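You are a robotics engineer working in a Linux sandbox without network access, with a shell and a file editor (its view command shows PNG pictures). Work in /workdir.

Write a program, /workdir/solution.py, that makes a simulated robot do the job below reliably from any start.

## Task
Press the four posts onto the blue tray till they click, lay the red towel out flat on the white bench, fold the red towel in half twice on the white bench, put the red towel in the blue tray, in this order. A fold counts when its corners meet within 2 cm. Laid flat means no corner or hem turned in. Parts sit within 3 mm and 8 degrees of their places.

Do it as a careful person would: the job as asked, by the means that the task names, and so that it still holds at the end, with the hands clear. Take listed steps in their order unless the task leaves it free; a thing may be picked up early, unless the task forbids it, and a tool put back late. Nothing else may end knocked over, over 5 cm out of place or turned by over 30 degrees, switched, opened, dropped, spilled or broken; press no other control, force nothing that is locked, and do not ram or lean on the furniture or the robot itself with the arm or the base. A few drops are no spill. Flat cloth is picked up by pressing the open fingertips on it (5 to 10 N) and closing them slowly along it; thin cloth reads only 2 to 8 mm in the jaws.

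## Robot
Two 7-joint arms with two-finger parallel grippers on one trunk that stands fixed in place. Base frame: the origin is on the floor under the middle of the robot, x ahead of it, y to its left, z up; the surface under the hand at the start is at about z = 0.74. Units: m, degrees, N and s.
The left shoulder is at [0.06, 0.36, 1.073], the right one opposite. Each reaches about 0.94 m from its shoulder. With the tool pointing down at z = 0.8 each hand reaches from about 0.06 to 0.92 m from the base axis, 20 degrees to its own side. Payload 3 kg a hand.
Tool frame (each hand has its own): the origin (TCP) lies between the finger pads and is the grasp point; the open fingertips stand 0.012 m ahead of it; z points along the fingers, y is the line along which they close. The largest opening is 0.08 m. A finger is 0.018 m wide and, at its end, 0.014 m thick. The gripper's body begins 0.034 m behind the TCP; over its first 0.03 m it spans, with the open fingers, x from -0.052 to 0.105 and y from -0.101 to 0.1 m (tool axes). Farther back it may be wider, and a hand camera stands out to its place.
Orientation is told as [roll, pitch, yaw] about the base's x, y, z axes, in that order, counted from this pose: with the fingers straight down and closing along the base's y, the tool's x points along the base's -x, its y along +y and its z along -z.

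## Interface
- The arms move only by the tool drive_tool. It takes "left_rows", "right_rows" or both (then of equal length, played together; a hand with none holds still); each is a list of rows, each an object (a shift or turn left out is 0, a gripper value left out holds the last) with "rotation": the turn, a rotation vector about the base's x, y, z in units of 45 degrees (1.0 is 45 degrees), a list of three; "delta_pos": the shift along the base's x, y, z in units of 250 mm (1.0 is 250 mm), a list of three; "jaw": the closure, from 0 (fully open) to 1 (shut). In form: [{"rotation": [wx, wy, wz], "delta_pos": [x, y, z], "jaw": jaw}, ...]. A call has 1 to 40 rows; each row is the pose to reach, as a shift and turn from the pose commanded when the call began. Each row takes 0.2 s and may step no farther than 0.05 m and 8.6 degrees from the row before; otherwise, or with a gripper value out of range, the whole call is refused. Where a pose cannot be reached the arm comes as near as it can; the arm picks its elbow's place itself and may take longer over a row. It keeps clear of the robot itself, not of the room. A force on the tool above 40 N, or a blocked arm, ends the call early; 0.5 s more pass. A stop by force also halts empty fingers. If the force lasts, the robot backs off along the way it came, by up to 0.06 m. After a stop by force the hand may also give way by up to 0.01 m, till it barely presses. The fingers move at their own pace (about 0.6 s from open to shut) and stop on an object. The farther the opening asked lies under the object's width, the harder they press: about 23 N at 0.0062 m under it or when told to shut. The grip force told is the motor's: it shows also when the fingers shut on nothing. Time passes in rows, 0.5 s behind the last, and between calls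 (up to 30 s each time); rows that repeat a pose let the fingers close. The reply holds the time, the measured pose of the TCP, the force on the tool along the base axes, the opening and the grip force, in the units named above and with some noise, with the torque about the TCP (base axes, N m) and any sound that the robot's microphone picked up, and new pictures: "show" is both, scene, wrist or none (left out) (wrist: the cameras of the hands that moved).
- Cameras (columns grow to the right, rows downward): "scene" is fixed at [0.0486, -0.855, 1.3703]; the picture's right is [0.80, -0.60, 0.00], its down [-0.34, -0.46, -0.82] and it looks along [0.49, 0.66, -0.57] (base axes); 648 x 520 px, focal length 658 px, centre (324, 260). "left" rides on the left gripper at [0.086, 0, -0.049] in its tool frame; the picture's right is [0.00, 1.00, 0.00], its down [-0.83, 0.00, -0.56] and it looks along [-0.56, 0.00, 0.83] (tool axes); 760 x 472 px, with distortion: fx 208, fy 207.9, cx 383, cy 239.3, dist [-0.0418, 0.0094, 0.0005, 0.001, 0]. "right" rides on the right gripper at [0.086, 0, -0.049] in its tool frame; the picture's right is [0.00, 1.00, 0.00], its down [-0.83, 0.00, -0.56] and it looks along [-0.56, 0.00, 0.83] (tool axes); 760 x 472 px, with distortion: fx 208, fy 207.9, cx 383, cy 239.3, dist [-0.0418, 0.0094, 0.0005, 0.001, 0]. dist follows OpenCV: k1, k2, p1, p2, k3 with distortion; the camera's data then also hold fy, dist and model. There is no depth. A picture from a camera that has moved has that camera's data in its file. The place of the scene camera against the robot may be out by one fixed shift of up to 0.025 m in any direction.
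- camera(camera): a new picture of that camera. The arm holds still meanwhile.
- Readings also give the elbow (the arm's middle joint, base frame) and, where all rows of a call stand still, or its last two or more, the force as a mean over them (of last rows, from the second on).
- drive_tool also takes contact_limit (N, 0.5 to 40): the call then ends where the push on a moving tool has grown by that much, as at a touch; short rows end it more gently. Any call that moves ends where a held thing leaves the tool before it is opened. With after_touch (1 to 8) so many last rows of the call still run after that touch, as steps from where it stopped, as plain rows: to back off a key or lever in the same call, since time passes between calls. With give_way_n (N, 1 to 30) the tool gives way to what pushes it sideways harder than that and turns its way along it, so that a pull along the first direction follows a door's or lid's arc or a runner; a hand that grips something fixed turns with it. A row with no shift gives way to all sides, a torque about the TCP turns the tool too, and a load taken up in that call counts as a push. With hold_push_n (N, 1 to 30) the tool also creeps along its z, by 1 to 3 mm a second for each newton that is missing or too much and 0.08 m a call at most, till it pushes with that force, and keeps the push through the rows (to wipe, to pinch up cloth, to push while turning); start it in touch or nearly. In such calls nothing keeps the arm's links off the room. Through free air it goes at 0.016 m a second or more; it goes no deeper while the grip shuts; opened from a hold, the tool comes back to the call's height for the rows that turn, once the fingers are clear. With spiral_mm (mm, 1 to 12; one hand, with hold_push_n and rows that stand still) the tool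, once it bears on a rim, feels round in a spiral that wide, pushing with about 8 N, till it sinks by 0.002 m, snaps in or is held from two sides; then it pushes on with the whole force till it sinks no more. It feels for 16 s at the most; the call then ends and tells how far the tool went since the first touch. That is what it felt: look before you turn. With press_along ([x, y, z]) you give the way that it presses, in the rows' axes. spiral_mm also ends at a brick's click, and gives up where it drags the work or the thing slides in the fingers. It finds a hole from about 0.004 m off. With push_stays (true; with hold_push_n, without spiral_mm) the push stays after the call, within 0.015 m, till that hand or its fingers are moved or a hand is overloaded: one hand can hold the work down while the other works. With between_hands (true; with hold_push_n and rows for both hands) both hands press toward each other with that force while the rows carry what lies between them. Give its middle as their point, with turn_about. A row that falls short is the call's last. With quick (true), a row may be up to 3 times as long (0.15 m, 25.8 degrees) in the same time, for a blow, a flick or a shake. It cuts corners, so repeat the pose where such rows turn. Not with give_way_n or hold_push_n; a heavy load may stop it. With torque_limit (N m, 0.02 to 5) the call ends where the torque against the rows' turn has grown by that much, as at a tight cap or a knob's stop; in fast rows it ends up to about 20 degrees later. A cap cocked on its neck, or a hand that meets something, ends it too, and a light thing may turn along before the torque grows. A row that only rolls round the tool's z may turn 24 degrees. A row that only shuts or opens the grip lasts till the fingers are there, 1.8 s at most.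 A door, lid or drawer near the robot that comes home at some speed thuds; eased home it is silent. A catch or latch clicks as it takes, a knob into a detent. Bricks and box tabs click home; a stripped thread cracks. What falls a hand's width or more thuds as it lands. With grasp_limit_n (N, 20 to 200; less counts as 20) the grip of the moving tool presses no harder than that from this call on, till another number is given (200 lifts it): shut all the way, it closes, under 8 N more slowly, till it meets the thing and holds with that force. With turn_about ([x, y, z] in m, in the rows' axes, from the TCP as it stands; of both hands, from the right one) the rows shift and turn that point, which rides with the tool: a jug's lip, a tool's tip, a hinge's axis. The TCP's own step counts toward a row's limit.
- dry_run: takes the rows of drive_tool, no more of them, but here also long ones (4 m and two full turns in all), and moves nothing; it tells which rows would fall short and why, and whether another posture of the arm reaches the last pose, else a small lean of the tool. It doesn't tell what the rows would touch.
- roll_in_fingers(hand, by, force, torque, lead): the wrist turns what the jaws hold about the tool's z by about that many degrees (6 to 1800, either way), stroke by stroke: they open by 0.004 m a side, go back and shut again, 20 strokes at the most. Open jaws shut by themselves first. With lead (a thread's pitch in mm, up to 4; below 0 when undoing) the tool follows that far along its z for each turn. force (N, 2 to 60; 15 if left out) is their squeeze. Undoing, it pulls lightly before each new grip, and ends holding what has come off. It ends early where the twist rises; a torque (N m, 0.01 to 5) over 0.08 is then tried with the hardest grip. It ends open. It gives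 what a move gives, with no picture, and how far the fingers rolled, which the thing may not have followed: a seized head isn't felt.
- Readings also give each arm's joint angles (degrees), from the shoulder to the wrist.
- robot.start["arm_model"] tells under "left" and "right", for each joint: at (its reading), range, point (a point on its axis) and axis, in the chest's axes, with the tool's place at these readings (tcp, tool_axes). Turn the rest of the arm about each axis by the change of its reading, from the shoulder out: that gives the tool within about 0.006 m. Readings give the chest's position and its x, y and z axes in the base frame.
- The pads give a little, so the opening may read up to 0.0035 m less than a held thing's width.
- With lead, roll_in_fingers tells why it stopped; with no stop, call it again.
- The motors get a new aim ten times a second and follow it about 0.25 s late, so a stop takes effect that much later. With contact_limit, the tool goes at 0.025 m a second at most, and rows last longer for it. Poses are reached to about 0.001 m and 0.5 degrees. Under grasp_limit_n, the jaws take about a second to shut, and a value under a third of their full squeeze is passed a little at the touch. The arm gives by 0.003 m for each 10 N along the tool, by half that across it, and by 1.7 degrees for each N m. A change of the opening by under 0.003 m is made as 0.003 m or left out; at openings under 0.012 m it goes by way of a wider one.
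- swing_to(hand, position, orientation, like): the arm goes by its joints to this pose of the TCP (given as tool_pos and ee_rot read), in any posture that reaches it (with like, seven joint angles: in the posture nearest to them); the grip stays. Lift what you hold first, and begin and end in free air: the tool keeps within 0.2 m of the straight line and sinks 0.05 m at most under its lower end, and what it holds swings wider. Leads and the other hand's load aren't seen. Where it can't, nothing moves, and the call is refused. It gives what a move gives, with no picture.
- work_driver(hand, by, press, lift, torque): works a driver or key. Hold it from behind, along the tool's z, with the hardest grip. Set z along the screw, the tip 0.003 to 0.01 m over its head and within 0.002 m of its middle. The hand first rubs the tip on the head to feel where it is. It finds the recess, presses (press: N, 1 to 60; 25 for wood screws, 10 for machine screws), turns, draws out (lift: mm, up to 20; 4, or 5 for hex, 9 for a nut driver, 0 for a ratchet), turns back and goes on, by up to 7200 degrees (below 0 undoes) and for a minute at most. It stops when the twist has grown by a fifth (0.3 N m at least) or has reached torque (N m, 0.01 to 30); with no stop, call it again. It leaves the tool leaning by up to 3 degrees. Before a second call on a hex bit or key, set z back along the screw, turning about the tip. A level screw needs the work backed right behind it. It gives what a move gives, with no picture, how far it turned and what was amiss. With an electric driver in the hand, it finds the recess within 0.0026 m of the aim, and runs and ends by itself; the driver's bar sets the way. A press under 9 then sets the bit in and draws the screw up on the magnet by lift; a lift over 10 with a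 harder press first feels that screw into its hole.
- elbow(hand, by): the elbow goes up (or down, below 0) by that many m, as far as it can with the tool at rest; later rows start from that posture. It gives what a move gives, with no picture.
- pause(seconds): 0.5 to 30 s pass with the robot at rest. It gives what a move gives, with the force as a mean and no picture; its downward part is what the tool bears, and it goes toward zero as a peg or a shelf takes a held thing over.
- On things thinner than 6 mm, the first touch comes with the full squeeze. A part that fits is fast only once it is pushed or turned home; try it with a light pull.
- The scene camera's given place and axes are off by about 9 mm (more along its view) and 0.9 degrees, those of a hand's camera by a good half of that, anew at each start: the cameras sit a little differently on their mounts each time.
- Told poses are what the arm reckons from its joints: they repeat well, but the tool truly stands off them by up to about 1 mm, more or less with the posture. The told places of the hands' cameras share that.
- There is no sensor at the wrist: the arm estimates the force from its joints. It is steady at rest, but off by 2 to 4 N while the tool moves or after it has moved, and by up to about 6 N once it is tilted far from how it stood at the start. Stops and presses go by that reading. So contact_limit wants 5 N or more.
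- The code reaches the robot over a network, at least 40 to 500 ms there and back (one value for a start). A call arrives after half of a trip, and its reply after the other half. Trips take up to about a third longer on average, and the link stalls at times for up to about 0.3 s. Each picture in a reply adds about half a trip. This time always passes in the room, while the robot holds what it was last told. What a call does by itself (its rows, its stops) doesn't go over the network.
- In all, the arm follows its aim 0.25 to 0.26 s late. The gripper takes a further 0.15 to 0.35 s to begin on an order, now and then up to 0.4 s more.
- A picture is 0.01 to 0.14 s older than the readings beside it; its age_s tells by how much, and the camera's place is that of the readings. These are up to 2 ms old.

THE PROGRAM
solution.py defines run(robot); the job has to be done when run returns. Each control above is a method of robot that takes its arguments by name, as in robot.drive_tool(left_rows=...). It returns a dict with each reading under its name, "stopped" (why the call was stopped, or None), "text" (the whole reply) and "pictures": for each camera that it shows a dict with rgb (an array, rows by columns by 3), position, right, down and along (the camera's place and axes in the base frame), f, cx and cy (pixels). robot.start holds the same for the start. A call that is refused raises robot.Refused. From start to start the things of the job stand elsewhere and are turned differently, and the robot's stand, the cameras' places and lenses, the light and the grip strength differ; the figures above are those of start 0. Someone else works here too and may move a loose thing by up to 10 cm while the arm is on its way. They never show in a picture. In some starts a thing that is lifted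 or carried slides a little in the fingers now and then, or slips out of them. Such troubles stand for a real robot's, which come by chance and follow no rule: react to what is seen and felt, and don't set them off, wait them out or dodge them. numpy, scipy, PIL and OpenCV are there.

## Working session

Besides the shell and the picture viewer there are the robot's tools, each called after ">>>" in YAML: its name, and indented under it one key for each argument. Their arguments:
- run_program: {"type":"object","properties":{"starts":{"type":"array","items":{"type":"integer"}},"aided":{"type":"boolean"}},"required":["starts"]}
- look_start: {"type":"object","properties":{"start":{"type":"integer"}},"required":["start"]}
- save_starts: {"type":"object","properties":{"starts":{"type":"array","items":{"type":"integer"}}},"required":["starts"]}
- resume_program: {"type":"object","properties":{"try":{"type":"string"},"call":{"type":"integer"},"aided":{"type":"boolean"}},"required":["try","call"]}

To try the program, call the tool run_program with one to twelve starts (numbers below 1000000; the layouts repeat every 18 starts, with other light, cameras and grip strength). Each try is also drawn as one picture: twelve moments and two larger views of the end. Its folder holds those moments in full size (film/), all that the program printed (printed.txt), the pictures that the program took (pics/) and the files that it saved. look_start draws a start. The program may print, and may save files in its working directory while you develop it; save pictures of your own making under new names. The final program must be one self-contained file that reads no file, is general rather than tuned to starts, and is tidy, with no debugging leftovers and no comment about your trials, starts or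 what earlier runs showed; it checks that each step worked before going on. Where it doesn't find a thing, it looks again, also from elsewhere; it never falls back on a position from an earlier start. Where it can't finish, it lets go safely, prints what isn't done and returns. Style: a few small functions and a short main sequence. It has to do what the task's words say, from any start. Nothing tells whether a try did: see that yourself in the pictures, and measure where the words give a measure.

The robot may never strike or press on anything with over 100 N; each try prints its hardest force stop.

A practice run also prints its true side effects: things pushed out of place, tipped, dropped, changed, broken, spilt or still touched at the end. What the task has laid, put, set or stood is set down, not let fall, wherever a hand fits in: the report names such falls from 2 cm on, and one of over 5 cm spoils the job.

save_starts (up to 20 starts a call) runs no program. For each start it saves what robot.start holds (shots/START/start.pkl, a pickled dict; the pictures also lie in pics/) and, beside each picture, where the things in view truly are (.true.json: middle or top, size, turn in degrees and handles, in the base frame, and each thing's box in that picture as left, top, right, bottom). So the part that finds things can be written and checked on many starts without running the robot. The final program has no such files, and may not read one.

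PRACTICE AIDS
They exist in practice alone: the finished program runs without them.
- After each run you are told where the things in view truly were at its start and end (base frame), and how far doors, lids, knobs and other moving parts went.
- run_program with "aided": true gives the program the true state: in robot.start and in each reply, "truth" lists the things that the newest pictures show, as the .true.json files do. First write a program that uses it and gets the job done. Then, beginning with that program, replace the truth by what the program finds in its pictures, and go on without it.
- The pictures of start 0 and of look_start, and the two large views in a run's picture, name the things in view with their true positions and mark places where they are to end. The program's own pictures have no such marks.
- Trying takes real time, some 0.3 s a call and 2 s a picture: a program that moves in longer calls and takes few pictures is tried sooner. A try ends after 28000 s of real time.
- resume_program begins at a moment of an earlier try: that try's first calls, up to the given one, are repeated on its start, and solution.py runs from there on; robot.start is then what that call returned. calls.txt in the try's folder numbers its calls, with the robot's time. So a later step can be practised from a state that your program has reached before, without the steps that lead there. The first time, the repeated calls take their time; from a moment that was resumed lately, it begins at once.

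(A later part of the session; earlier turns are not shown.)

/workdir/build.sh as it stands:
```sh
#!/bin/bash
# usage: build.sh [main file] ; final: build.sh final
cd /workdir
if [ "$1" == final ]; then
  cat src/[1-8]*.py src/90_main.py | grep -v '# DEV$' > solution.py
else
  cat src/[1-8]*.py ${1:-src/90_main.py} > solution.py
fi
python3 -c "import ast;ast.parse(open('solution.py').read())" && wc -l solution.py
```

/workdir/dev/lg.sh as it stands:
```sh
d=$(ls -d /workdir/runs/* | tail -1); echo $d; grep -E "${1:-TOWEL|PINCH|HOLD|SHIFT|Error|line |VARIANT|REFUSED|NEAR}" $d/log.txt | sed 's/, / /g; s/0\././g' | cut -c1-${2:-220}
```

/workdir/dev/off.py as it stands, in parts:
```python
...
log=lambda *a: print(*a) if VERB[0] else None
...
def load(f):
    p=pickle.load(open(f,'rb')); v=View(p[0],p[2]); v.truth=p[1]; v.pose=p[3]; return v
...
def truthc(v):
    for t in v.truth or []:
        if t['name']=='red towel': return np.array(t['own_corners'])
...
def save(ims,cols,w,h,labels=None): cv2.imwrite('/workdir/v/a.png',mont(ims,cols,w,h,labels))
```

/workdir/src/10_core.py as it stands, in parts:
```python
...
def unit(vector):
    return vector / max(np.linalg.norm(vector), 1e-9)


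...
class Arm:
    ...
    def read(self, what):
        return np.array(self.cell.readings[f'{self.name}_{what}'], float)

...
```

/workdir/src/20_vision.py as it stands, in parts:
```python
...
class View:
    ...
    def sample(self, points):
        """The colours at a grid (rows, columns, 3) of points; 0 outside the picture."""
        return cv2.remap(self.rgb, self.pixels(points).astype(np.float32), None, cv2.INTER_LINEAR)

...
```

```bash
cd /workdir; for s in 21 22 24 25 28 29 31 32 33 34; do echo == $s; grep -E "BELOW|TOWEL near" runs/061_start$s/log.txt | sed 's/, / /g' | cut -c1-170; done; cat dev/pv.py dev/pw.py
```

```text
== 21
1291 BELOW right [0.3263 0.3263] [0.0082 0.007] 0.0125
1295 BELOW left [0.6685 0.2658] [-0.0059 0.0007] 0.0062
1295 TOWEL near [[0.322 0.189 0.828] [0.649 0.136 0.803] [0.673 0.276 0.741] [0.329 0.324 0.741]] 0.53 0.829 {}
1509 BELOW right [0.5837 0.0047] [0.0214 -0.0219] 0.0104
1512 BELOW left [0.6469 0.2505] [0.0129 -0.0182] 0.009
1512 TOWEL near [[0.547 0.293 0.838] [0.649 0.244 0.743] [0.652 0.253 0.741] [0.549 0.3 0.81]] 0.28 0.839 {'03': 7 '12': 9}
== 22
1318 BELOW right [0.354 0.3555] [0.0036 0.0351] 0.0034
1323 BELOW left [0.6968 0.3222] [0.0343 0.031] 0.0165
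1323 TOWEL near [[0.696 0.158 0.813] [0.364 0.213 0.798] [0.358 0.364 0.742] [0.702 0.312 0.748]] 0.53 0.828 {}
1516 BELOW right [0.4306 0.1025] [0.0276 0.0101] 0.006
1520 BELOW left [0.4791 0.3472] [0.0043 -0.0052] 0.0063
1520 TOWEL near [[0.575 0.325 0.834] [0.478 0.336 0.755] [0.477 0.354 0.741] [0.578 0.332 0.813]] 0.27 0.845 {'01': 98 '03': 8 '12': 18}
== 24
1818 BELOW right [0.389 0.3287] [0.0168 -0.0204] 0.008
1821 BELOW left [0.7325 0.2585] [0.005 -0.0207] 0.0065
1821 TOWEL near [[0.35 0.19 0.814] [0.676 0.134 0.827] [0.735 0.259 0.75] [0.393 0.33 0.741]] 0.54 0.83 {}
2048 BELOW right [0.6492 0.0358] [0.0349 0.0103] 0.0099
2051 BELOW left [0.664 0.2848] [0.0071 0.0032] 0.0006
2051 TOWEL near [[0.56 0.278 0.824] [0.658 0.276 0.746] [0.666 0.29 0.749] [0.561 0.287 0.811]] 0.29 0.843 {'01': 98 '03': 9 '12': 16 '13': 98}
== 25
1359 BELOW right [0.4617 0.361] [0.0019 0.0007] 0.0055
1362 BELOW left [0.8164 0.3554] [-0.0025 -0.003] 0.0045
1362 TOWEL near [[0.8 0.231 0.817] [0.469 0.228 0.811] [0.467 0.372 0.745] [0.815 0.36 0.749]] 0.52 0.831 {}
1548 BELOW right [0.7581 0.1145] [0.0298 0.0089] 0.0126
1551 BELOW left [0.7394 0.369] [0.0006 0.0156] 0.0072
1551 TOWEL near [[0.73 0.367 0.747] [0.632 0.335 0.823] [0.631 0.354 0.804] [0.738 0.369 0.749]] 0.27 0.835 {'03': 8 '12': 19}
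== 28
2733 BELOW right [0.482 0.3276] [0.0281 -0.0173] 0.0155
2737 BELOW left [0.8084 0.2703] [0.0087 -0.01] 0.0029
2737 TOWEL near [[0.476 0.326 0.741] [0.814 0.269 0.741] [0.776 0.137 0.816] [0.44 0.168 0.814]] 0.5 0.832 {}
2934 BELOW right [0.4657 0.1308] [0.0193 0.0062] 0.0087
2938 BELOW left [0.5655 0.357] [0.0083 -0.0011] 0.0051
2938 TOWEL near [[0.574 0.361 0.741] [0.657 0.305 0.809] [0.659 0.311 0.838] [0.567 0.352 0.743]] 0.27 0.838 {'02': 99 '03': 11 '12': 6}
== 29
1419 BELOW right [0.4147 0.3375] [0.0055 -0.0062] 0.002
1422 BELOW left [0.7589 0.3495] [-0.002 0.0003] 0.0037
1422 TOWEL near [[0.417 0.34 0.741] [0.768 0.352 0.741] [0.763 0.224 0.812] [0.444 0.2 0.8]] 0.53 0.832 {}
1606 BELOW right [0.711 0.1068] [0.0183 0.0145] 0.0119
1610 BELOW left [0.6919 0.3516] [0.008 -0.0013] 0.0027
1610 TOWEL near [[0.591 0.345 0.812] [0.696 0.348 0.741] [0.69 0.287 0.761] [0.588 0.281 0.828]] 0.26 0.833 {'03': 64 '12': 61}
== 31
3660 BELOW right [0.3644 0.3147] [-0.0004 -0.0127] 0.0027
3665 BELOW left [0.7016 0.2299] [0.0068 -0.0131] 0.0054
3665 TOWEL near [[0.701 0.222 0.748] [0.368 0.316 0.749] [0.32 0.191 0.797] [0.642 0.106 0.824]] 0.52 0.833 {}
3850 BELOW right [0.363 0.1006] [0.0321 -0.0294] 0.0071
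3855 BELOW left [0.4365 0.3369] [0.0186 -0.0214] 0.0065
3855 TOWEL near [[0.541 0.284 0.813] [0.446 0.338 0.749] [0.445 0.337 0.75] [0.541 0.275 0.844]] 0.28 0.844 {'03': 9 '12': 1}
== 32
2202 BELOW right [0.4091 0.3053] [0.0003 0.0294] 0.0036
2208 BELOW left [0.7453 0.3365] [0.0276 0.0136] 0.0099
2208 TOWEL near [[0.747 0.182 0.831] [0.428 0.169 0.824] [0.403 0.313 0.743] [0.748 0.332 0.748]] 0.56 0.839 {}
2436 BELOW right [0.7085 0.0934] [0.0434 0.0226] 0.0211
2441 BELOW left [0.6761 0.3469] [0.0095 0.0257] 0.005
2441 TOWEL near [[0.669 0.328 0.746] [0.564 0.3 0.852] [0.562 0.324 0.814] [0.676 0.345 0.746]] 0.29 0.852 {'03': 18 '12': 24}
== 33
1100 BELOW right [0.4368 0.2939] [-0.0025 -0.0035] 0.0153
1104 BELOW left [0.782 0.2851] [0.0008 0.0007] 0.0024
1104 TOWEL near [[0.786 0.287 0.745] [0.441 0.288 0.757] [0.427 0.166 0.816] [0.765 0.157 0.813]] 0.51 0.839 {}
1299 BELOW right [0.49 0.0567] [0.0205 -0.0223] 0.0088
1303 BELOW left [0.514 0.2931] [0.0018 -0.0049] 0.0016
1303 TOWEL near [[0.612 0.281 0.814] [0.519 0.296 0.752] [0.516 0.285 0.746] [0.612 0.283 0.827]] 0.26 0.83 {'01': 94 '02': 96 '03': 2 '12': 11 '13': 94 '23': 96}
== 34
2566 BELOW right [0.4348 0.3127] [-0.0001 0.0014] 0.0042
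2569 BELOW left [0.7812 0.2619] [0.0078 -0.0077] 0.0031
2569 TOWEL near [[0.785 0.263 0.748] [0.44 0.314 0.741] [0.415 0.188 0.812] [0.735 0.132 0.812]] 0.52 0.831 {}
2754 BELOW right [0.4733 0.0779] [0.0125 -0.0124] 0.0031
2759 BELOW left [0.5188 0.3144] [0.0058 0.0004] 0.0061
2759 TOWEL near [[0.619 0.298 0.824] [0.525 0.315 0.744] [0.529 0.316 0.761] [0.617 0.283 0.839]] 0.26 0.84 {'01': 96 '02': 92 '03': 15 '12': 4 '13': 97 '23': 94}
exec(open('/workdir/dev/off.py').read())
d=sorted(glob.glob('/workdir/runs/*'))[-1] if len(sys.argv)<4 else glob.glob('/workdir/runs/'+sys.argv[3]+'*')[0]
fs=sorted(glob.glob(d+'/p*.pkl')); sel=eval(sys.argv[1]); cols=int(sys.argv[2])
fs=[f for f in fs if int(f.split('/')[-1][1:4]) in sel]; ims=[]
for f in fs:
    v=load(f); im=np.ascontiguousarray(v.picture['rgb'][...,::-1]); im=cv2.resize(im,None,fx=2,fy=2,interpolation=cv2.INTER_CUBIC); c=truthc(v)
    if c is not None:
        for k,p in enumerate(v.pixels(c)): u=tuple((2*p+.5).round().astype(int).clip(-5000,5000).tolist()); cv2.circle(im,u,4,(0,255,0),1); cv2.putText(im,str(k),(u[0]+5,u[1]+5),0,.6,(255,255,0),2)
    ims.append(im[0:750,0:1000] if 'scene' in f else im[330:810,446:1086] if v.pose[2]<.9 else im[100:760,320:1200])
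w=1560//cols; save(ims,cols,w,w*3//4,[f.split('/')[-1][:-4] for f in fs])
# pw.py cols run:n run:n ... hand pictures with true corners
exec(open('/workdir/dev/off.py').read())
ims=[];labs=[]
for a in sys.argv[2:]:
    run,ns=a.split(':')
    for n in eval('['+ns+']'):
      for n in (n if hasattr(n,'__iter__') else [n]):
        fs=sorted(glob.glob('/workdir/runs/%s/p*.pkl'%run)); f=fs[n-1 if n>0 else n]
        v=load(f); im=np.ascontiguousarray(np.clip(v.picture['rgb']*200./np.percentile(v.picture['rgb'],90),0,255).astype(np.uint8)[...,::-1]); c=truthc(v)
        if c is not None:
            for k,p in enumerate(c):
                u=tuple(int(x) for x in np.clip(v.pixels(p),-999,9999)); cv2.circle(im,u,2,(0,255,0),1); cv2.putText(im,str(k),(u[0]+4,u[1]+4),0,.45,(255,255,0),1)
        if 'scene' not in f: im=im[110:390,200:570]
        ims.append(im); labs.append(run[1:].replace('start','')+' '+f.split('/')[-1][1:6])
save(ims,int(sys.argv[1]),315,238,labs)
```

```bash
cd /workdir; cat dev/xb.sh; cat dev/x_base.py; for d in runs/04[0-9]* runs/05* runs/060*; do echo $d $(stat -c %y $d/log.txt | cut -c12-19) $(tail -1 $d/log.txt | cut -c1-5); done; cat dev/off.py
```

```text
cd /workdir; printf '%s\n' "$@" > dev/queue; cat src/90_main.py dev/x_base.py dev/x10.py > /tmp/m.py; ./build.sh /tmp/m.py
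def truth_cell(robot, st):
    import json
    s = pickle.load(open(f'/workdir/shots/{st % 18}/start.pkl', 'rb'))
    if 'arm_model' not in robot.start:
        robot.start['arm_model'] = s['arm_model']; robot.start.setdefault('chest position', s['chest position'])
    cell = Cell(robot)
    T = {t['name']: t for c in ('scene', 'left', 'right') for t in json.load(open(f'/workdir/shots/{st % 18}/pics/000_{c}.true.json'))['things']}
    cell.tray = np.array([*T['blue tray']['centre'][:2], T['blue tray']['yaw']])
    cell.front, cell.end = T['white bench']['top'][0] - .338, T['white bench']['top'][1] + .615
    for a in (cell.left, cell.right): a.yaw = a.read('ee_rot')[2]
    return cell
def pop():
    L = open('/workdir/dev/queue').read().split('\n'); open('/workdir/dev/queue', 'w').write('\n'.join(L[1:])); log('VARIANT', L[0]); return eval(L[0])
def run(robot):
    try: experiment(robot)
    except Exception: log(traceback.format_exc()); print('FAILED')
def setup(robot):
    cell = truth_cell(robot, 1); cell.fitted = [0, 1, 2, 3]; cell.leaflet = np.array([.825, -.185, 2])
    cell.left.mount = pickle.load(open('/workdir/runs/010_start1/p028_left.pkl', 'rb'))[2]; cell.right.mount = pickle.load(open('/workdir/runs/010_start1/p019_right.pkl', 'rb'))[2]
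    return cell
runs/040_start1 21:59:53 198
runs/041_start1 22:08:54 430
runs/042_start1 22:16:46 133
runs/043_start1 22:21:18
runs/044_start1 22:30:56 254
runs/045_start1 22:41:33 248
runs/046_start0 23:42:29
runs/046_start12 23:38:34
runs/046_start13 23:36:12 2798
runs/046_start14 23:37:48 2894
runs/046_start15 23:07:08
runs/046_start17 23:31:05 2490
runs/046_start3 23:29:38 2346
runs/046_start4 23:31:34 2460
runs/046_start5 23:41:21
runs/046_start6 23:38:25 2930
runs/046_start7 23:37:37
runs/046_start8 23:38:05
runs/047_start1 23:57:52 355
runs/048_start1 00:11:01 243
runs/049_start1 00:20:47 329
runs/050_start1 00:28:53 338
runs/051_start1 00:35:31 252
runs/052_start1 00:41:53 231
runs/053_start1 00:52:24 286
runs/054_start1 01:13:27
runs/055_start1 01:20:08 218
runs/056_start1 01:31:02 249
runs/057_start1 03:01:44 4730
runs/058_start1 03:14:01 264
runs/059_start1 03:32:18 324
runs/060_start1 03:34:17 53
import glob,json,sys
exec(''.join(open(f).read() for f in sorted(glob.glob('/workdir/src/[1-8]*.py'))))
np.set_printoptions(precision=4,suppress=True,linewidth=200)
log=lambda *a: print(*a) if VERB[0] else None
VERB=[0]
def tr(st,name):
    for c in ('scene','right','left'):
        T=[t for t in json.load(open(f'/workdir/shots/{st%18}/pics/000_{c}.true.json'))['things'] if t['name']==name]
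        if T: return T
class Rb: pass
def mkcell(st):
    r=Rb(); r.start=pickle.load(open(f'/workdir/shots/{st%18}/start.pkl','rb')); c=Cell(r)
    T=tr(st,'blue tray')[0]; c.tray=np.array([*T['centre'][:2],T['yaw']]); B=tr(st,'white bench')[0]['top']
    c.front=B[0]-.338; c.end=c.tray[1]+BENCH_LEFT
    L=tr(st,'leaflet'); c.leaflet=np.array([L[0]['centre'][0]-.095,L[0]['centre'][1],L[0]['yaw']+90]) if L else None
    if c.leaflet is None: c.leaflet=np.array([c.front+.46,B[1]-.32,0])
    return c
def load(f):
    p=pickle.load(open(f,'rb')); v=View(p[0],p[2]); v.truth=p[1]; v.pose=p[3]; return v
def why(arm,ways,opening=.04,n=3):
    ways=np.array([[w[0],*w] for w in ways],float); W=np.repeat(ways,len(POSTURES),0); seeds=np.tile(POSTURES,(len(ways),1))
    seeds[:,0]-=arm.side*bearing((W[:,0,:2]-arm.shoulder).T)
    q,alive=arm.inverse(W[:,0],seeds,rounds=20); P=densify(W,.04,12); out=[]; worst=np.zeros(len(W)); wi=[None]*len(W)
    for k in range(P.shape[1]):
        if not alive.any(): break
        idx=np.where(alive)[0]; q[idx],ok=arm.inverse(P[idx,k],q[idx]); d=arm.discomfort(q[idx],opening,alone=True)
        for i,o,dd in zip(idx,ok,d):
            c,r=arm.spheres(q[i][None],opening); g=(arm.cell.clearance(c)-r)[0]
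            info=(k,P.shape[1],P[i,k].round(2).tolist(),q[i].round().tolist(),'reach' if not o else 'gap %d %.3f'%(g.argmin(),g.min()))
            if not o or np.isinf(dd): alive[i]=False; out.append(info)
            elif dd>worst[i]: worst[i]=dd; wi[i]=info
    print(arm.name,'alive',alive.sum())
    for o in sorted(out,key=lambda o:-o[0])[:3*n:3]: print('   dies',o)
    for i in sorted(np.where(alive)[0],key=lambda i:worst[i])[:1]: print('   best',worst[i].round(2),wi[i])
import sys; sys.path.insert(0,'/workdir/dev'); from mont import mont
def truthc(v):
    for t in v.truth or []:
        if t['name']=='red towel': return np.array(t['own_corners'])
def rect(v,mid,half,px,z=.742):
    half=np.zeros(2)+half
    im=v.sample(level_grid(mid[0]-np.arange(-half[0],half[0],px),mid[1]-np.arange(-half[1],half[1],px),z))
    im=np.ascontiguousarray(np.clip(im*200/max(np.percentile(im,85),1),0,255).astype(np.uint8)[...,::-1])
    return im,(lambda p: tuple(int(round(a)) for a in ((np.array(mid[:2])-np.array(p[:2])+half)/px)[::-1]))
def marks(im,to,v):
    c=truthc(v)
    if c is not None:
        for k,p in enumerate(c):
            u=to(v.spots(v.pixels(p),.742)[0]); cv2.circle(im,u,3,(0,255,0),1); cv2.putText(im,str(k),(u[0]+4,u[1]+4),0,.45,(255,0,0),1)
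def fingers(im,to,x,y,yaw,op):
    for s in (-1,1):
        P=[to(np.array([x,y])+spin(yaw)@[a,s*b]) for a,b in ((-.009,op/2),(.009,op/2),(.009,op/2+.014),(-.009,op/2+.014))]
        cv2.polylines(im,[np.array(P)],True,(255,0,0),1)
def save(ims,cols,w,h,labels=None): cv2.imwrite('/workdir/v/a.png',mont(ims,cols,w,h,labels))
```

```bash
cd /workdir; for s in 21 22 24 25 28 29 32 33 34; do echo $s $(grep -E "kept|STAGE f|TOWEL near" runs/061_start$s/log.txt | grep -A3 "near" | grep kept | awk '{print $3 $4}'); done
```

```text
21 40right 41left 42left 48right 49left 50left
22 37right 38left 39left 44right 45left 46left
24 59right 60left 61left 67right 68left 69left
25 44right 45left 46left 51right 52left 53left
28 90right 91left 92left 99right 100left 101left
29 45right 46left 47left 53right 54left 55left
32 57right 58left 59left 64right 65left 66left
33 37right 38left 39left 44right 45left 46left
34 71right 72left 73left 79right 80left 81left
```

```bash
cd /workdir; python3 dev/pw.py 4 061_start21:40,41 061_start22:37,38 061_start24:59,60 061_start25:44,45 061_start28:90,91 061_start29:45,46 061_start32:57,58 061_start33:37,38
```

```text
(no output)
```

View /workdir/v/a.png

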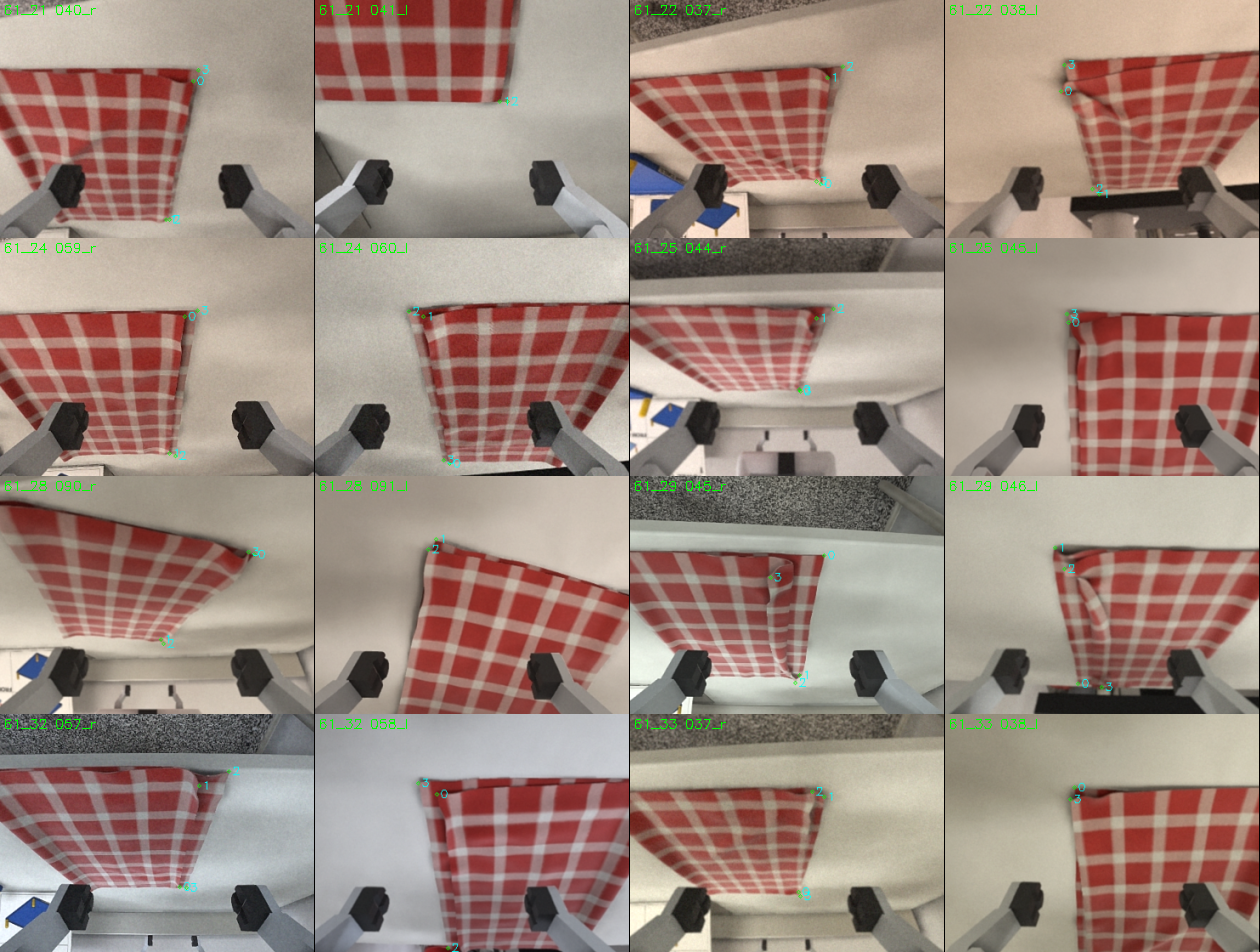

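```bash
cd /workdir; cat > dev/tQ.py <<'E'
exec(open('/workdir/dev/off.py').read())
import re
ims=[];labs=[]
for s in (21,22,25,29,32,34):
    d='/workdir/runs/061_start%d'%s; last=None
    for l in open(d+'/log.txt'):
        if 'kept' in l: last=l.split()[2:4]
        if 'STAGE flat' in l: break
    v=load(d+'/p%03d_%s.pkl'%(int(last[0]),last[1])); c=truthc(v)[:,:2]
    u=unit(c[1]-c[0]+c[2]-c[3]); w=unit(c[3]-c[0]+c[2]-c[1])
    a,b=np.meshgrid(np.arange(-.2,.2,.001),np.arange(-.27,.27,.001))
    P=c.mean(0)+a[...,None]*u+b[...,None]*w
    im=v.sample(np.dstack([P,np.full(a.shape,.743)]))
    ims.append(np.ascontiguousarray(np.clip(im*200/np.percentile(im,85),0,255).astype(np.uint8)[...,::-1])); labs.append(str(s))
save(ims,3,400,540,labs)
E
python3 dev/tQ.py
```

```text
(no output)
```

View /workdir/v/a.png

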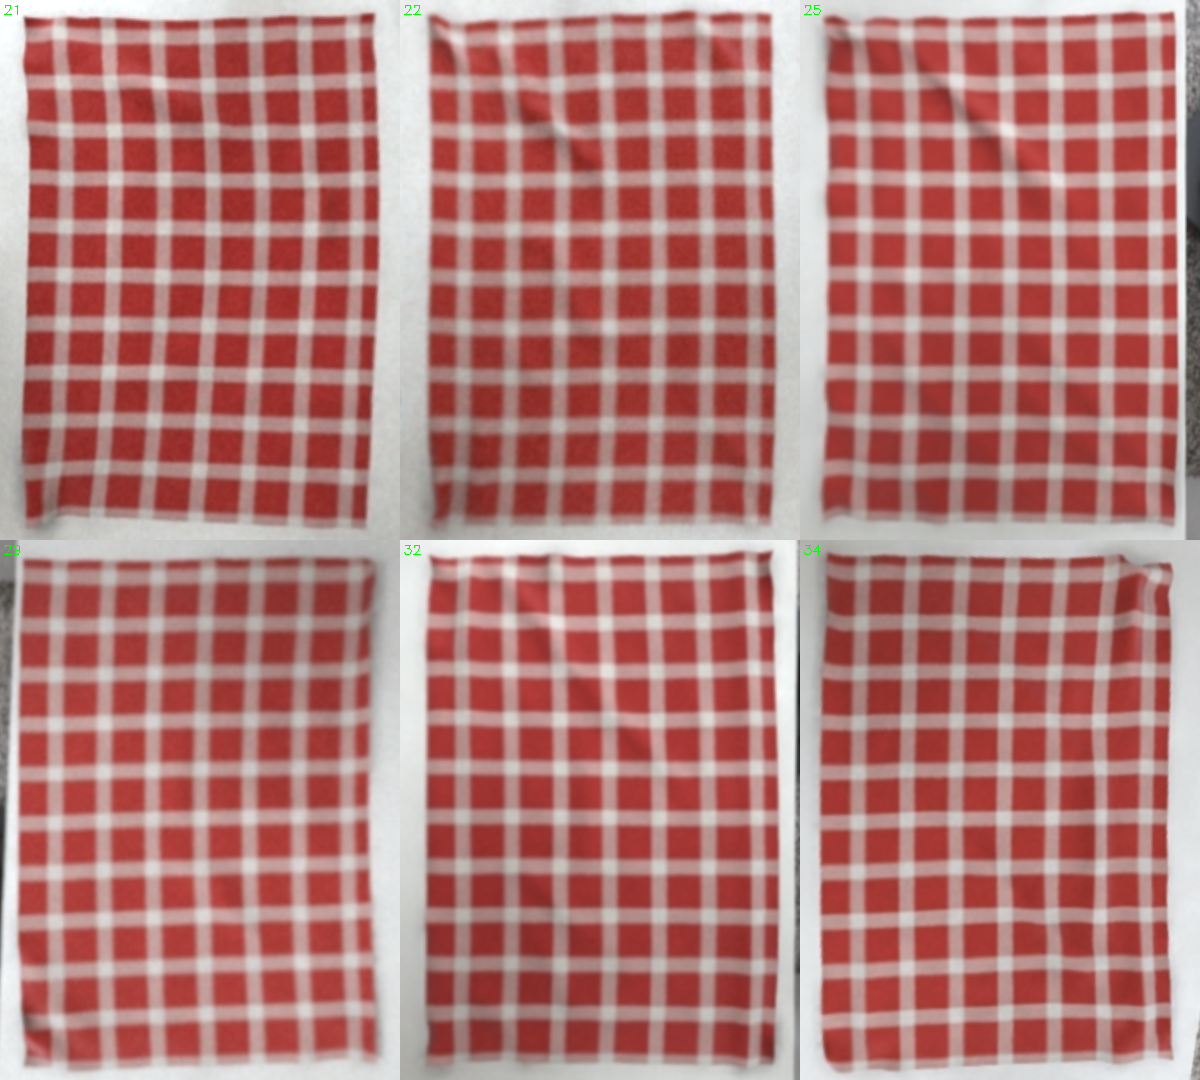

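```bash
cd /workdir; grep -n -B12 -A3 -m3 -E "PINCH.*(0\.000|0\.0[,\]]|0\.0[2-7])" runs/061_start28/log.txt | sed 's/, / /g' | cut -c1-250; echo; grep -E "PINCH|FAULTS|STAGE" runs/061_start28/log.txt runs/061_start31/log.txt | cut -d: -f2 | cut -c1-80 | tr '\n' ';'
```

```text
 393 STAGE posts done 221.4; 469 PINCH ['left'] [0.003]; 680 PINCH ['right', 'left'] [0.0026, 0.0059]; 966 PINCH ['right', 'left'] [0.004, 0.0017];1107 FAULTS 0 2;1195 FAULTS 1 2;1243 PINCH ['right', 'left'] [0.0, 0.0026];1301 PINCH ['right'] [0.0];1360 PINCH ['right'] [0.0];1418 PINCH ['right'] [0.0];1455 FAULTS 2 2;1519 FAULTS 3 2;1562 PINCH ['right', 'left'] [0.0, 0.0026];1629 PINCH ['right'] [0.0];1687 PINCH ['right'] [0.0];1744 PINCH ['right'] [0.0];1783 FAULTS 4 2;1865 FAULTS 5 2;1931 PINCH ['right', 'left'] [0.0, 0.0026];2007 PINCH ['right'] [0.0];2053 PINCH ['right'] [0.0];2097 PINCH ['right'] [0.0];2120 FAULTS 6 4;2285 FAULTS 7 1;2338 PINCH ['right', 'left'] [0.0, 0.0026];2400 PINCH ['right'] [0.0];2458 PINCH ['right'] [0.0];2512 PINCH ['right'] [0.0];2552 FAULTS 8 1;2593 FAULTS 9 0;2593 STAGE flat 802.5;2689 PINCH ['right', 'left'] [0.0026, 0.0023];2838 STAGE fold1 True 873.1;2898 PINCH ['right', 'left'] [0.0043, 0.0026];3017 STAGE fold2 True 923.5;3140 PINCH ['right'] [0.0026];3323 STAGE done 997.8; 358 STAGE posts done 195.9; 451 PINCH ['left'] [0.0038]; 685 PINCH ['right', 'left'] [0.0028, 0.0028]; 903 PINCH ['right', 'left'] [0.0, 0.0021];1007 PINCH ['right'] [0.0];1123 PINCH ['right'] [0.0];1251 PINCH ['right'] [0.0021];1368 FAULTS 0 3;1471 FAULTS 1 3;1517 PINCH ['right', 'left'] [0.0, 0.0032];1569 PINCH ['right'] [0.0];1630 PINCH ['right'] [0.0];1691 PINCH ['right'] [0.0];1728 FAULTS 2 3;1848 FAULTS 3 3;1992 PINCH ['right', 'left'] [0.0024, 0.0032];2100 FAULTS 4 3;2196 FAULTS 5 3;2257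 PINCH ['right', 'left'] [0.0, 0.0066];2330 PINCH ['right'] [0.0];2394 PINCH ['right'] [0.0];2450 PINCH ['right'] [0.0];2498 FAULTS 6 3;2629 FAULTS 7 3;2673 PINCH ['right', 'left'] [0.0, 0.0024];2737 PINCH ['right'] [0.0];2799 PINCH ['right'] [0.0];2862 PINCH ['right'] [0.0];2908 FAULTS 8 2;2990 FAULTS 9 0;2990 STAGE flat 872.5;3033 PINCH ['right', 'left'] [0.0, 0.0084];3076 PINCH ['right'] [0.0];3125 PINCH ['right'] [0.0];3171 PINCH ['right'] [0.0];3281 PINCH ['right', 'left'] [0.0, 0.0032];3377 PINCH ['right'] [0.0];3448 PINCH ['right'] [0.0];3507 PINCH ['right'] [0.0];3613 PINCH ['right', 'left'] [0.0024, 0.0032];3758 STAGE fold1 True 1083.0;3811 PINCH ['right', 'left'] [0.0018, 0.0032];3927 STAGE fold2 True 1129.2;4091 PINCH ['right'] [0.0032];
```

```bash
cd /workdir; cat runs/061_start27/printed.txt; grep -vE " t [0-9]|kept" runs/061_start27/log.txt | sed 's/, / /g' | cut -c1-170 | sed -n '30,110p'
```

```text
Not done: 1 of the posts could not be fitted
 118 plan right 120 78 74 74 0.0 q [43.0 10.0 -15.0 133.0 -10.0 42.0 -58.0]
 119 plan right 120 78 74 69 0.3355 q [18.0 16.0 16.0 124.0 -34.0 62.0 -38.0]
 124 there True (np.float32(0.005403936) np.float64(0.0))
 135 plan right 180 122 56 56 0.0 q [72.0 10.0 -18.0 137.0 62.0 21.0 -92.0]
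 135 plan right 60 38 32 32 0.4269 q [59.0 18.0 -15.0 121.0 41.0 58.0 47.0]
 154 plan right 15 7 0 0 inf q [32.0 26.0 6.0 106.0 -11.0 75.0 -193.0]
 154 plan right 15 13 11 11 0.0 q [45.0 17.0 1.0 122.0 33.0 53.0 -127.0]
 154 plan right 15 13 11 10 0.859 q [29.0 18.0 18.0 123.0 27.0 51.0 -123.0]
 164 there True (np.float32(0.0042073727) np.float64(-0.02881389950788287))
 177 plan right 540 293 266 225 0.4126 q [8.0 37.0 -17.0 97.0 -40.0 89.0 -43.0]
 190 pin match 0.4223000109195709
 190 held [-0.0053 0.0] 0.0211 0.0204
 190 pin [0.5635 -0.6117] [0.56 -0.6142] [-0.0035 -0.0041]
 201       ['heard: snap']
 209 plan right 15 7 0 0 inf q [32.0 26.0 6.0 106.0 -11.0 75.0 -193.0]
 209 plan right 15 0 0 0 inf q [26.0 79.0 3.0 38.0 -1.0 118.0 -176.0]
 209 plan right 120 88 68 68 0.0 q [41.0 17.0 -5.0 121.0 -3.0 52.0 -19.0]
 209 plan right 120 88 68 40 0.1497 q [33.0 27.0 6.0 103.0 -12.0 79.0 -12.0]
 215 there True (np.float32(0.0039878488) np.float64(0.0))
 225 plan right 180 122 55 55 0.0 q [72.0 10.0 -18.0 137.0 62.0 21.0 -92.0]
 225 plan right 60 38 32 32 0.2978 q [59.0 18.0 -15.0 121.0 41.0 58.0 48.0]
 242 plan right 15 13 11 11 0.0 q [45.0 17.0 1.0 122.0 33.0 53.0 -127.0]
 242 plan right 15 13 11 10 0.8593 q [29.0 18.0 18.0 123.0 27.0 51.0 -123.0]
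 251 there True (np.float32(0.00027698278) np.float64(-0.034442881360808954))
 274 plan right 540 392 351 318 0.4491 q [59.0 19.0 -18.0 126.0 -45.0 82.0 -34.0]
 289 pin match 0.6039000153541565
 289 held [-0.0054 -0.0007] 0.0215 0.0204
 289 pin [0.4913 -0.2333] [0.4913 -0.2343] [0.0016 -0.0052]
 302       ['heard: snap']
 310 plan right 15 0 0 0 inf q [26.0 79.0 3.0 38.0 -1.0 118.0 -176.0]
 310 plan right 120 68 67 67 0.0 q [23.0 37.0 4.0 92.0 -5.0 41.0 -174.0]
 311 plan right 120 68 67 36 0.2113 q [19.0 38.0 9.0 92.0 -9.0 41.0 9.0]
 318 there True (np.float32(0.0027869344) np.float64(0.0))
 330 plan right 180 123 54 54 0.0 q [72.0 11.0 -18.0 137.0 62.0 21.0 -92.0]
 330 plan right 60 28 23 20 0.4748 q [22.0 14.0 31.0 133.0 -23.0 28.0 41.0]
 349 plan right 15 11 11 11 0.0 q [46.0 27.0 4.0 104.0 8.0 75.0 -163.0]
 349 plan right 15 11 0 0 inf q [46.0 27.0 4.0 104.0 8.0 75.0 -163.0]
 349 plan right 15 11 0 0 inf q [46.0 27.0 4.0 104.0 8.0 75.0 -163.0]
 349 plan right 120 97 81 81 0.0 q [61.0 18.0 -9.0 119.0 8.0 53.0 16.0]
 349 plan right 120 97 57 52 0.1227 q [45.0 18.0 7.0 119.0 2.0 52.0 21.0]
 355 there True (np.float32(0.0037937164) np.float64(0.0))
 367 plan right 180 123 54 54 0.0 q [72.0 11.0 -18.0 137.0 62.0 21.0 -92.0]
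 367 plan right 60 35 30 29 0.0104 q [45.0 18.0 7.0 119.0 2.0 52.0 21.0]
 385 plan right 15 11 11 11 0.0 q [46.0 27.0 4.0 104.0 8.0 75.0 -163.0]
 385 plan right 15 11 0 0 inf q [46.0 27.0 4.0 104.0 8.0 75.0 -163.0]
 385 plan right 15 11 0 0 inf q [46.0 27.0 4.0 104.0 8.0 75.0 -163.0]
 385 plan right 120 97 81 81 0.0 q [61.0 18.0 -9.0 119.0 8.0 53.0 16.0]
 385 plan right 120 97 57 53 0.0084 q [45.0 18.0 7.0 119.0 2.0 52.0 21.0]
 392 there True (np.float32(0.008186102) np.float64(0.0))
 406 plan right 180 123 54 54 0.0 q [72.0 11.0 -18.0 137.0 62.0 21.0 -92.0]
 406 plan right 60 35 30 29 0.0134 q [45.0 18.0 7.0 119.0 2.0 52.0 21.0]
 424 plan right 15 11 11 11 0.0 q [46.0 27.0 4.0 104.0 8.0 75.0 -163.0]
 424 plan right 15 11 0 0 inf q [46.0 27.0 4.0 104.0 8.0 75.0 -163.0]
 424 plan right 15 11 0 0 inf q [46.0 27.0 4.0 104.0 8.0 75.0 -163.0]
 424 plan right 120 97 81 81 0.0 q [61.0 18.0 -9.0 119.0 8.0 53.0 16.0]
 424 plan right 120 97 57 53 0.0084 q [45.0 18.0 7.0 119.0 2.0 52.0 21.0]
 430 there True (np.float32(0.003985226) np.float64(0.0))
 443 plan right 180 123 54 54 0.0 q [72.0 11.0 -18.0 137.0 62.0 21.0 -92.0]
 443 plan right 60 35 30 29 0.0134 q [45.0 18.0 7.0 119.0 2.0 52.0 21.0]
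 463 plan right 15 11 11 11 0.0 q [46.0 27.0 4.0 104.0 8.0 75.0 -163.0]
 463 plan right 15 11 0 0 inf q [46.0 27.0 4.0 104.0 8.0 75.0 -163.0]
 463 plan right 15 11 0 0 inf q [46.0 27.0 4.0 104.0 8.0 75.0 -163.0]
 464 plan right 120 97 81 81 0.0 q [61.0 18.0 -9.0 119.0 8.0 53.0 16.0]
 464 plan right 120 97 57 53 0.0074 q [45.0 18.0 7.0 119.0 2.0 52.0 21.0]
 469 there True (np.float32(0.0042245984) np.float64(0.0))
 482 plan right 180 123 54 54 0.0 q [72.0 11.0 -18.0 137.0 62.0 21.0 -92.0]
 482 plan right 60 35 30 29 0.0124 q [45.0 18.0 7.0 119.0 2.0 52.0 21.0]
 496       ["stopped in row 2 (right hand): the force on the tool changed by as much as was asked; the commanded pose now lies on the row's line as far along as the tool 
 501 plan right 15 11 11 11 0.0 q [46.0 27.0 4.0 104.0 8.0 75.0 -163.0]
 501 plan right 15 11 0 0 inf q [46.0 27.0 4.0 104.0 8.0 75.0 -163.0]
 501 plan right 15 11 0 0 inf q [46.0 27.0 4.0 104.0 8.0 75.0 -163.0]
 501 plan right 120 97 81 81 0.0 q [61.0 18.0 -9.0 119.0 8.0 53.0 16.0]
 501 plan right 120 97 57 53 0.0074 q [45.0 18.0 7.0 119.0 2.0 52.0 21.0]
 506 there True (np.float32(0.0045576096) np.float64(0.0))
 522 plan right 180 123 54 54 0.0 q [72.0 11.0 -18.0 137.0 62.0 21.0 -92.0]
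 522 plan right 60 35 30 29 0.0124 q [45.0 18.0 7.0 119.0 2.0 52.0 21.0]
 541 plan right 15 11 11 11 0.0 q [46.0 27.0 4.0 104.0 8.0 75.0 -163.0]
 541 plan right 15 11 0 0 inf q [46.0 27.0 4.0 104.0 8.0 75.0 -163.0]
 541 plan right 15 11 0 0 inf q [46.0 27.0 4.0 104.0 8.0 75.0 -163.0]
 541 plan right 120 97 81 81 0.0 q [61.0 18.0 -9.0 119.0 8.0 53.0 16.0]
 541 plan right 120 97 57 53 0.0069 q [45.0 18.0 7.0 119.0 2.0 52.0 21.0]
```

```bash
cd /workdir; awk '$1>=1196 && $1<=1365' runs/061_start28/log.txt | grep -v plan | sed 's/, / /g; s/0\././g' | cut -c1-210 | tail -42;  awk '$1>=2990 && $1<=3080' runs/061_start31/log.txt | grep -v plan | sed 's/, / /g; s/0\././g' | cut -c1-210 | tail -32
```

```text
1196 HOLD ['right' 'left'] [.4544 .2044 .0 -4.3563] [.7731 .1988 .003 -1.0] [.0661 .6499]
1203   t 405.9 left [.4738 .4574 .8667 -94.5 -12.2] F [-.2 -.6 .6] w .0799 .0 q [-32.0 4.0 16.0 148.0 19.0 33.0 -126.0]
1206   t 408.3 right [.4374 -.0249 .866 85.8 .1] F [.0 .5 1.0] w .0436 .0 q [55.0 13.0 -13.0 136.0 6.0 31.0 -48.0]
1208 kept 39 right
1208 AIM right 0 [-.0021 -.0111] .0004
1210 kept 40 left
1210 AIM left 0 [.0033 -.0011] .0017
1213   t 41.6 left [.4738 .4572 .8658 -94.4 -12.2] F [-.3 -.1 .7] w .0558 .1 q [-32.0 4.0 16.0 148.0 19.0 33.0 -126.0]
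1213   t 41.6 right [.4373 -.0252 .866 -274.3 .0] F [.3 .4 .7] w .0554 .0 q [55.0 13.0 -13.0 137.0 6.0 31.0 -48.0]
1217   t 412.8 left [.447 .4348 .7622 -94.4 -12.2] F [-.9 1.2 1.1] w .0558 .1 q [-31.0 21.0 18.0 151.0 23.0 14.0 -131.0]
1217   t 412.8 right [.4071 -.0335 .7623 -274.4 .0] F [-.1 .4 1.7] w .0554 .0 q [52.0 26.0 -7.0 139.0 12.0 15.0 -51.0]
1236   t 416.6 left [.4748 .4311 .7555 -94.4 -12.1] F [-4.3 -.5 8.2] w .0026 36.9 q [-28.0 24.0 16.0 146.0 21.0 14.0 -128.0]
1236   t 416.6 right [.4352 -.0359 .7542 -274.2 -.1] F [-2.9 2.0 4.9] w .0 21.7 q [49.0 29.0 -6.0 135.0 11.0 16.0 -53.0]
1243   t 417.8 left [.4742 .4309 .7645 -94.4 -11.8] F [-1.2 -.2 .8] w .0026 36.9 q [-27.0 22.0 16.0 147.0 2.0 16.0 -126.0]
1243   t 417.8 right [.4344 -.0364 .7633 -274.2 .0] F [.4 1.5 -.4] w .0 22.1 q [49.0 28.0 -7.0 136.0 11.0 17.0 -53.0]
1243 PINCH ['right' 'left'] [.0 .0026]
1250   t 419.1 right [.4343 -.0362 .7634 -274.2 .0] F [.4 1.5 -.4] w .034 .0 q [49.0 28.0 -7.0 136.0 11.0 17.0 -53.0]
1260   t 421.1 right [.4346 -.0371 .8734 -274.2 .0] F [-.3 1.0 .6] w .034 .0 q [52.0 11.0 -1.0 138.0 4.0 31.0 -48.0]
1263 kept 41 right
1263 AIM right 20 [-.002 -.0005] .0013
1270   t 423.0 right [.4347 -.0369 .8735 -274.2 .0] F [-.4 .9 .9] w .0561 .1 q [52.0 11.0 -1.0 138.0 4.0 31.0 -48.0]
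1280   t 425.2 right [.3986 -.0267 .7622 -254.7 .0] F [-.8 1.3 2.5] w .0561 .0 q [5.0 26.0 -4.0 14.0 7.0 14.0 -66.0]
1295   t 428.6 right [.4263 -.0197 .7541 -254.7 .1] F [-2.2 .1 3.1] w .0 29.1 q [48.0 3.0 -4.0 135.0 7.0 16.0 -67.0]
1301   t 429.7 right [.4257 -.0196 .7638 -254.7 .1] F [-.6 1.0 -1.2] w .0 29.0 q [48.0 28.0 -4.0 135.0 6.0 17.0 -67.0]
1301 PINCH ['right'] [.0]
1307   t 431.1 right [.4262 -.0196 .7645 -254.7 .1] F [-.8 1.2 -1.0] w .034 .1 q [48.0 28.0 -4.0 135.0 6.0 17.0 -67.0]
1317   t 433.0 right [.4249 -.0194 .8744 -254.7 -.1] F [.2 2.7 -1.1] w .034 .1 q [49.0 11.0 -5.0 138.0 2.0 32.0 -64.0]
1320 kept 42 right
1320 AIM right -20 [.0006 .0011] .0009
1326   t 434.7 right [.4249 -.0193 .8742 -254.7 -.1] F [.1 2.6 -1.0] w .0561 .1 q [49.0 11.0 -5.0 138.0 2.0 32.0 -64.0]
1339   t 436.9 right [.4095 -.0422 .7617 -294.2 .2] F [-.3 .8 1.9] w .0561 .1 q [53.0 26.0 -8.0 14.0 13.0 14.0 -33.0]
1354   t 44.2 right [.4351 -.0535 .754 -294.0 -.1] F [-3.2 1.2 6.0] w .0 16.7 q [48.0 28.0 -7.0 137.0 13.0 15.0 -37.0]
1360   t 441.3 right [.4348 -.0541 .7627 -294.1 .0] F [-.9 .9 .0] w .0 16.1 q [49.0 27.0 -8.0 138.0 13.0 16.0 -36.0]
1360 PINCH ['right'] [.0]
3009 kept 94 right
3009 AIM right 0 [.0024 .0] .0026
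3011 kept 95 left
3011 AIM left 0 [-.0066 .0026] .0099
3014   t 887.2 left [.6267 .0446 .8664 -196.8 -.2] F [-.7 1.2 -.4] w .056 .1 q [12.0 34.0 19.0 104.0 -14.0 44.0 -159.0]
3014   t 887.2 right [.2857 .1473 .8664 163.3 11.9] F [-1.2 1.0 2.0] w .056 .1 q [44.0 21.0 24.0 125.0 -34.0 38.0 -7.0]
3014       ['stops so far: 3 the hardest at 40 N']
3018   t 889.4 left [.6114 .0206 .7623 -196.8 -.2] F [1.3 1.3 -.5] w .056 .0 q [16.0 46.0 16.0 102.0 -19.0 35.0 -153.0]
3018   t 889.4 right [.3019 .1137 .7618 163.3 11.9] F [-2.3 -.6 3.3] w .056 .0 q [47.0 33.0 15.0 126.0 -48.0 27.0 -6.0]
3018       ['stops so far: 3 the hardest at 40 N']
3029   t 893.3 left [.621 .0459 .7537 -196.6 .5] F [-.9 -2.2 7.8] w .0084 15.4 q [14.0 46.0 15.0 103.0 -2.0 33.0 -154.0]
3029   t 893.3 right [.3113 .1406 .7556 163.3 11.9] F [-.6 -.8 5.5] w .0 17.2 q [47.0 37.0 16.0 12.0 -46.0 29.0 -62.0]
3029       ['stops so far: 3 the hardest at 40 N']
3033   t 894.4 left [.6199 .0472 .7614 -196.6 -.2] F [1.0 .2 -1.5] w .0084 16.3 q [14.0 45.0 16.0 103.0 -2.0 35.0 -155.0]
3033   t 894.4 right [.3117 .14 .766 163.3 11.9] F [-2.7 .4 .0] w .0 17.1 q [47.0 35.0 16.0 121.0 -45.0 3.0 -63.0]
3033       ['stops so far: 3 the hardest at 40 N']
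3033 PINCH ['right' 'left'] [.0 .0084]
3038   t 895.8 right [.3118 .14 .766 163.3 11.9] F [-2.6 .5 .0] w .0339 .0 q [47.0 35.0 16.0 121.0 -45.0 3.0 -63.0]
3038       ['stops so far: 3 the hardest at 40 N']
3044   t 897.8 right [.2892 .1465 .8752 163.3 11.9] F [.1 .8 1.6] w .0339 .1 q [42.0 2.0 25.0 125.0 -33.0 39.0 -7.0]
3044       ['stops so far: 3 the hardest at 40 N']
3046 kept 96 right
3046 AIM right 20 [.0065 .0006] .0094
3050   t 899.6 right [.2891 .1467 .8753 163.3 11.9] F [-.1 .5 2.1] w .056 .0 q [42.0 2.0 25.0 125.0 -34.0 39.0 -7.0]
3050       ['stops so far: 3 the hardest at 40 N']
3055   t 901.9 right [.3016 .1193 .7623 183.4 12.0] F [-.3 1.5 4.8] w .056 .1 q [44.0 33.0 17.0 127.0 -55.0 24.0 -75.0]
3055       ['stops so far: 3 the hardest at 40 N']
3070   t 905.2 right [.3007 .1477 .76 183.4 12.2] F [-1.8 -1.4 1.8] w .0 25.3 q [45.0 36.0 18.0 122.0 -53.0 26.0 -75.0]
3070       ['stops so far: 3 the hardest at 40 N']
3076   t 906.4 right [.3013 .1477 .7715 183.4 12.2] F [-1.3 1.1 .9] w .0 25.3 q [44.0 35.0 19.0 122.0 -52.0 27.0 -76.0]
3076       ['stops so far: 3 the hardest at 40 N']
3076 PINCH ['right'] [.0]
```

```bash
cd /workdir; python3 dev/pw.py 4 061_start28:39,40,41,42,43 061_start31:94,95,96,97,98,100,101 | tail; grep -h -E "kept (39|41|42) " -A1 runs/061_start28/log.txt; python3 - <<'E'
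exec(open('/workdir/dev/off.py').read())
for f in ('061_start28/p039_right','061_start28/p041_right','061_start28/p042_right','061_start31/p094_right','061_start31/p096_right'):
    v=load('/workdir/runs/'+f+'.pkl'); print(f,truthc(v).tolist())
E
```

```text
1208 kept 39 right
1208 AIM right 0 [-0.0021, -0.0111] 0.0004
--
1263 kept 41 right
1263 AIM right 20 [-0.002, -0.0005] 0.0013
--
1320 kept 42 right
1320 AIM right -20 [0.0006, 0.0011] 0.0009
061_start28/p039_right [[0.425, 0.452, 0.741], [0.772, 0.408, 0.741], [0.707, -0.093, 0.741], [0.372, -0.037, 0.715]]
061_start28/p041_right [[0.475, 0.448, 0.751], [0.769, 0.41, 0.741], [0.708, -0.092, 0.741], [0.372, -0.039, 0.721]]
061_start28/p042_right [[0.475, 0.448, 0.751], [0.769, 0.41, 0.741], [0.708, -0.092, 0.741], [0.372, -0.04, 0.721]]
061_start31/p094_right [[0.774, 0.482, 0.747], [0.442, 0.575, 0.748], [0.283, 0.092, 0.741], [0.619, -0.004, 0.755]]
061_start31/p096_right [[0.777, 0.475, 0.747], [0.443, 0.574, 0.749], [0.293, 0.093, 0.741], [0.619, 0.043, 0.763]]
```

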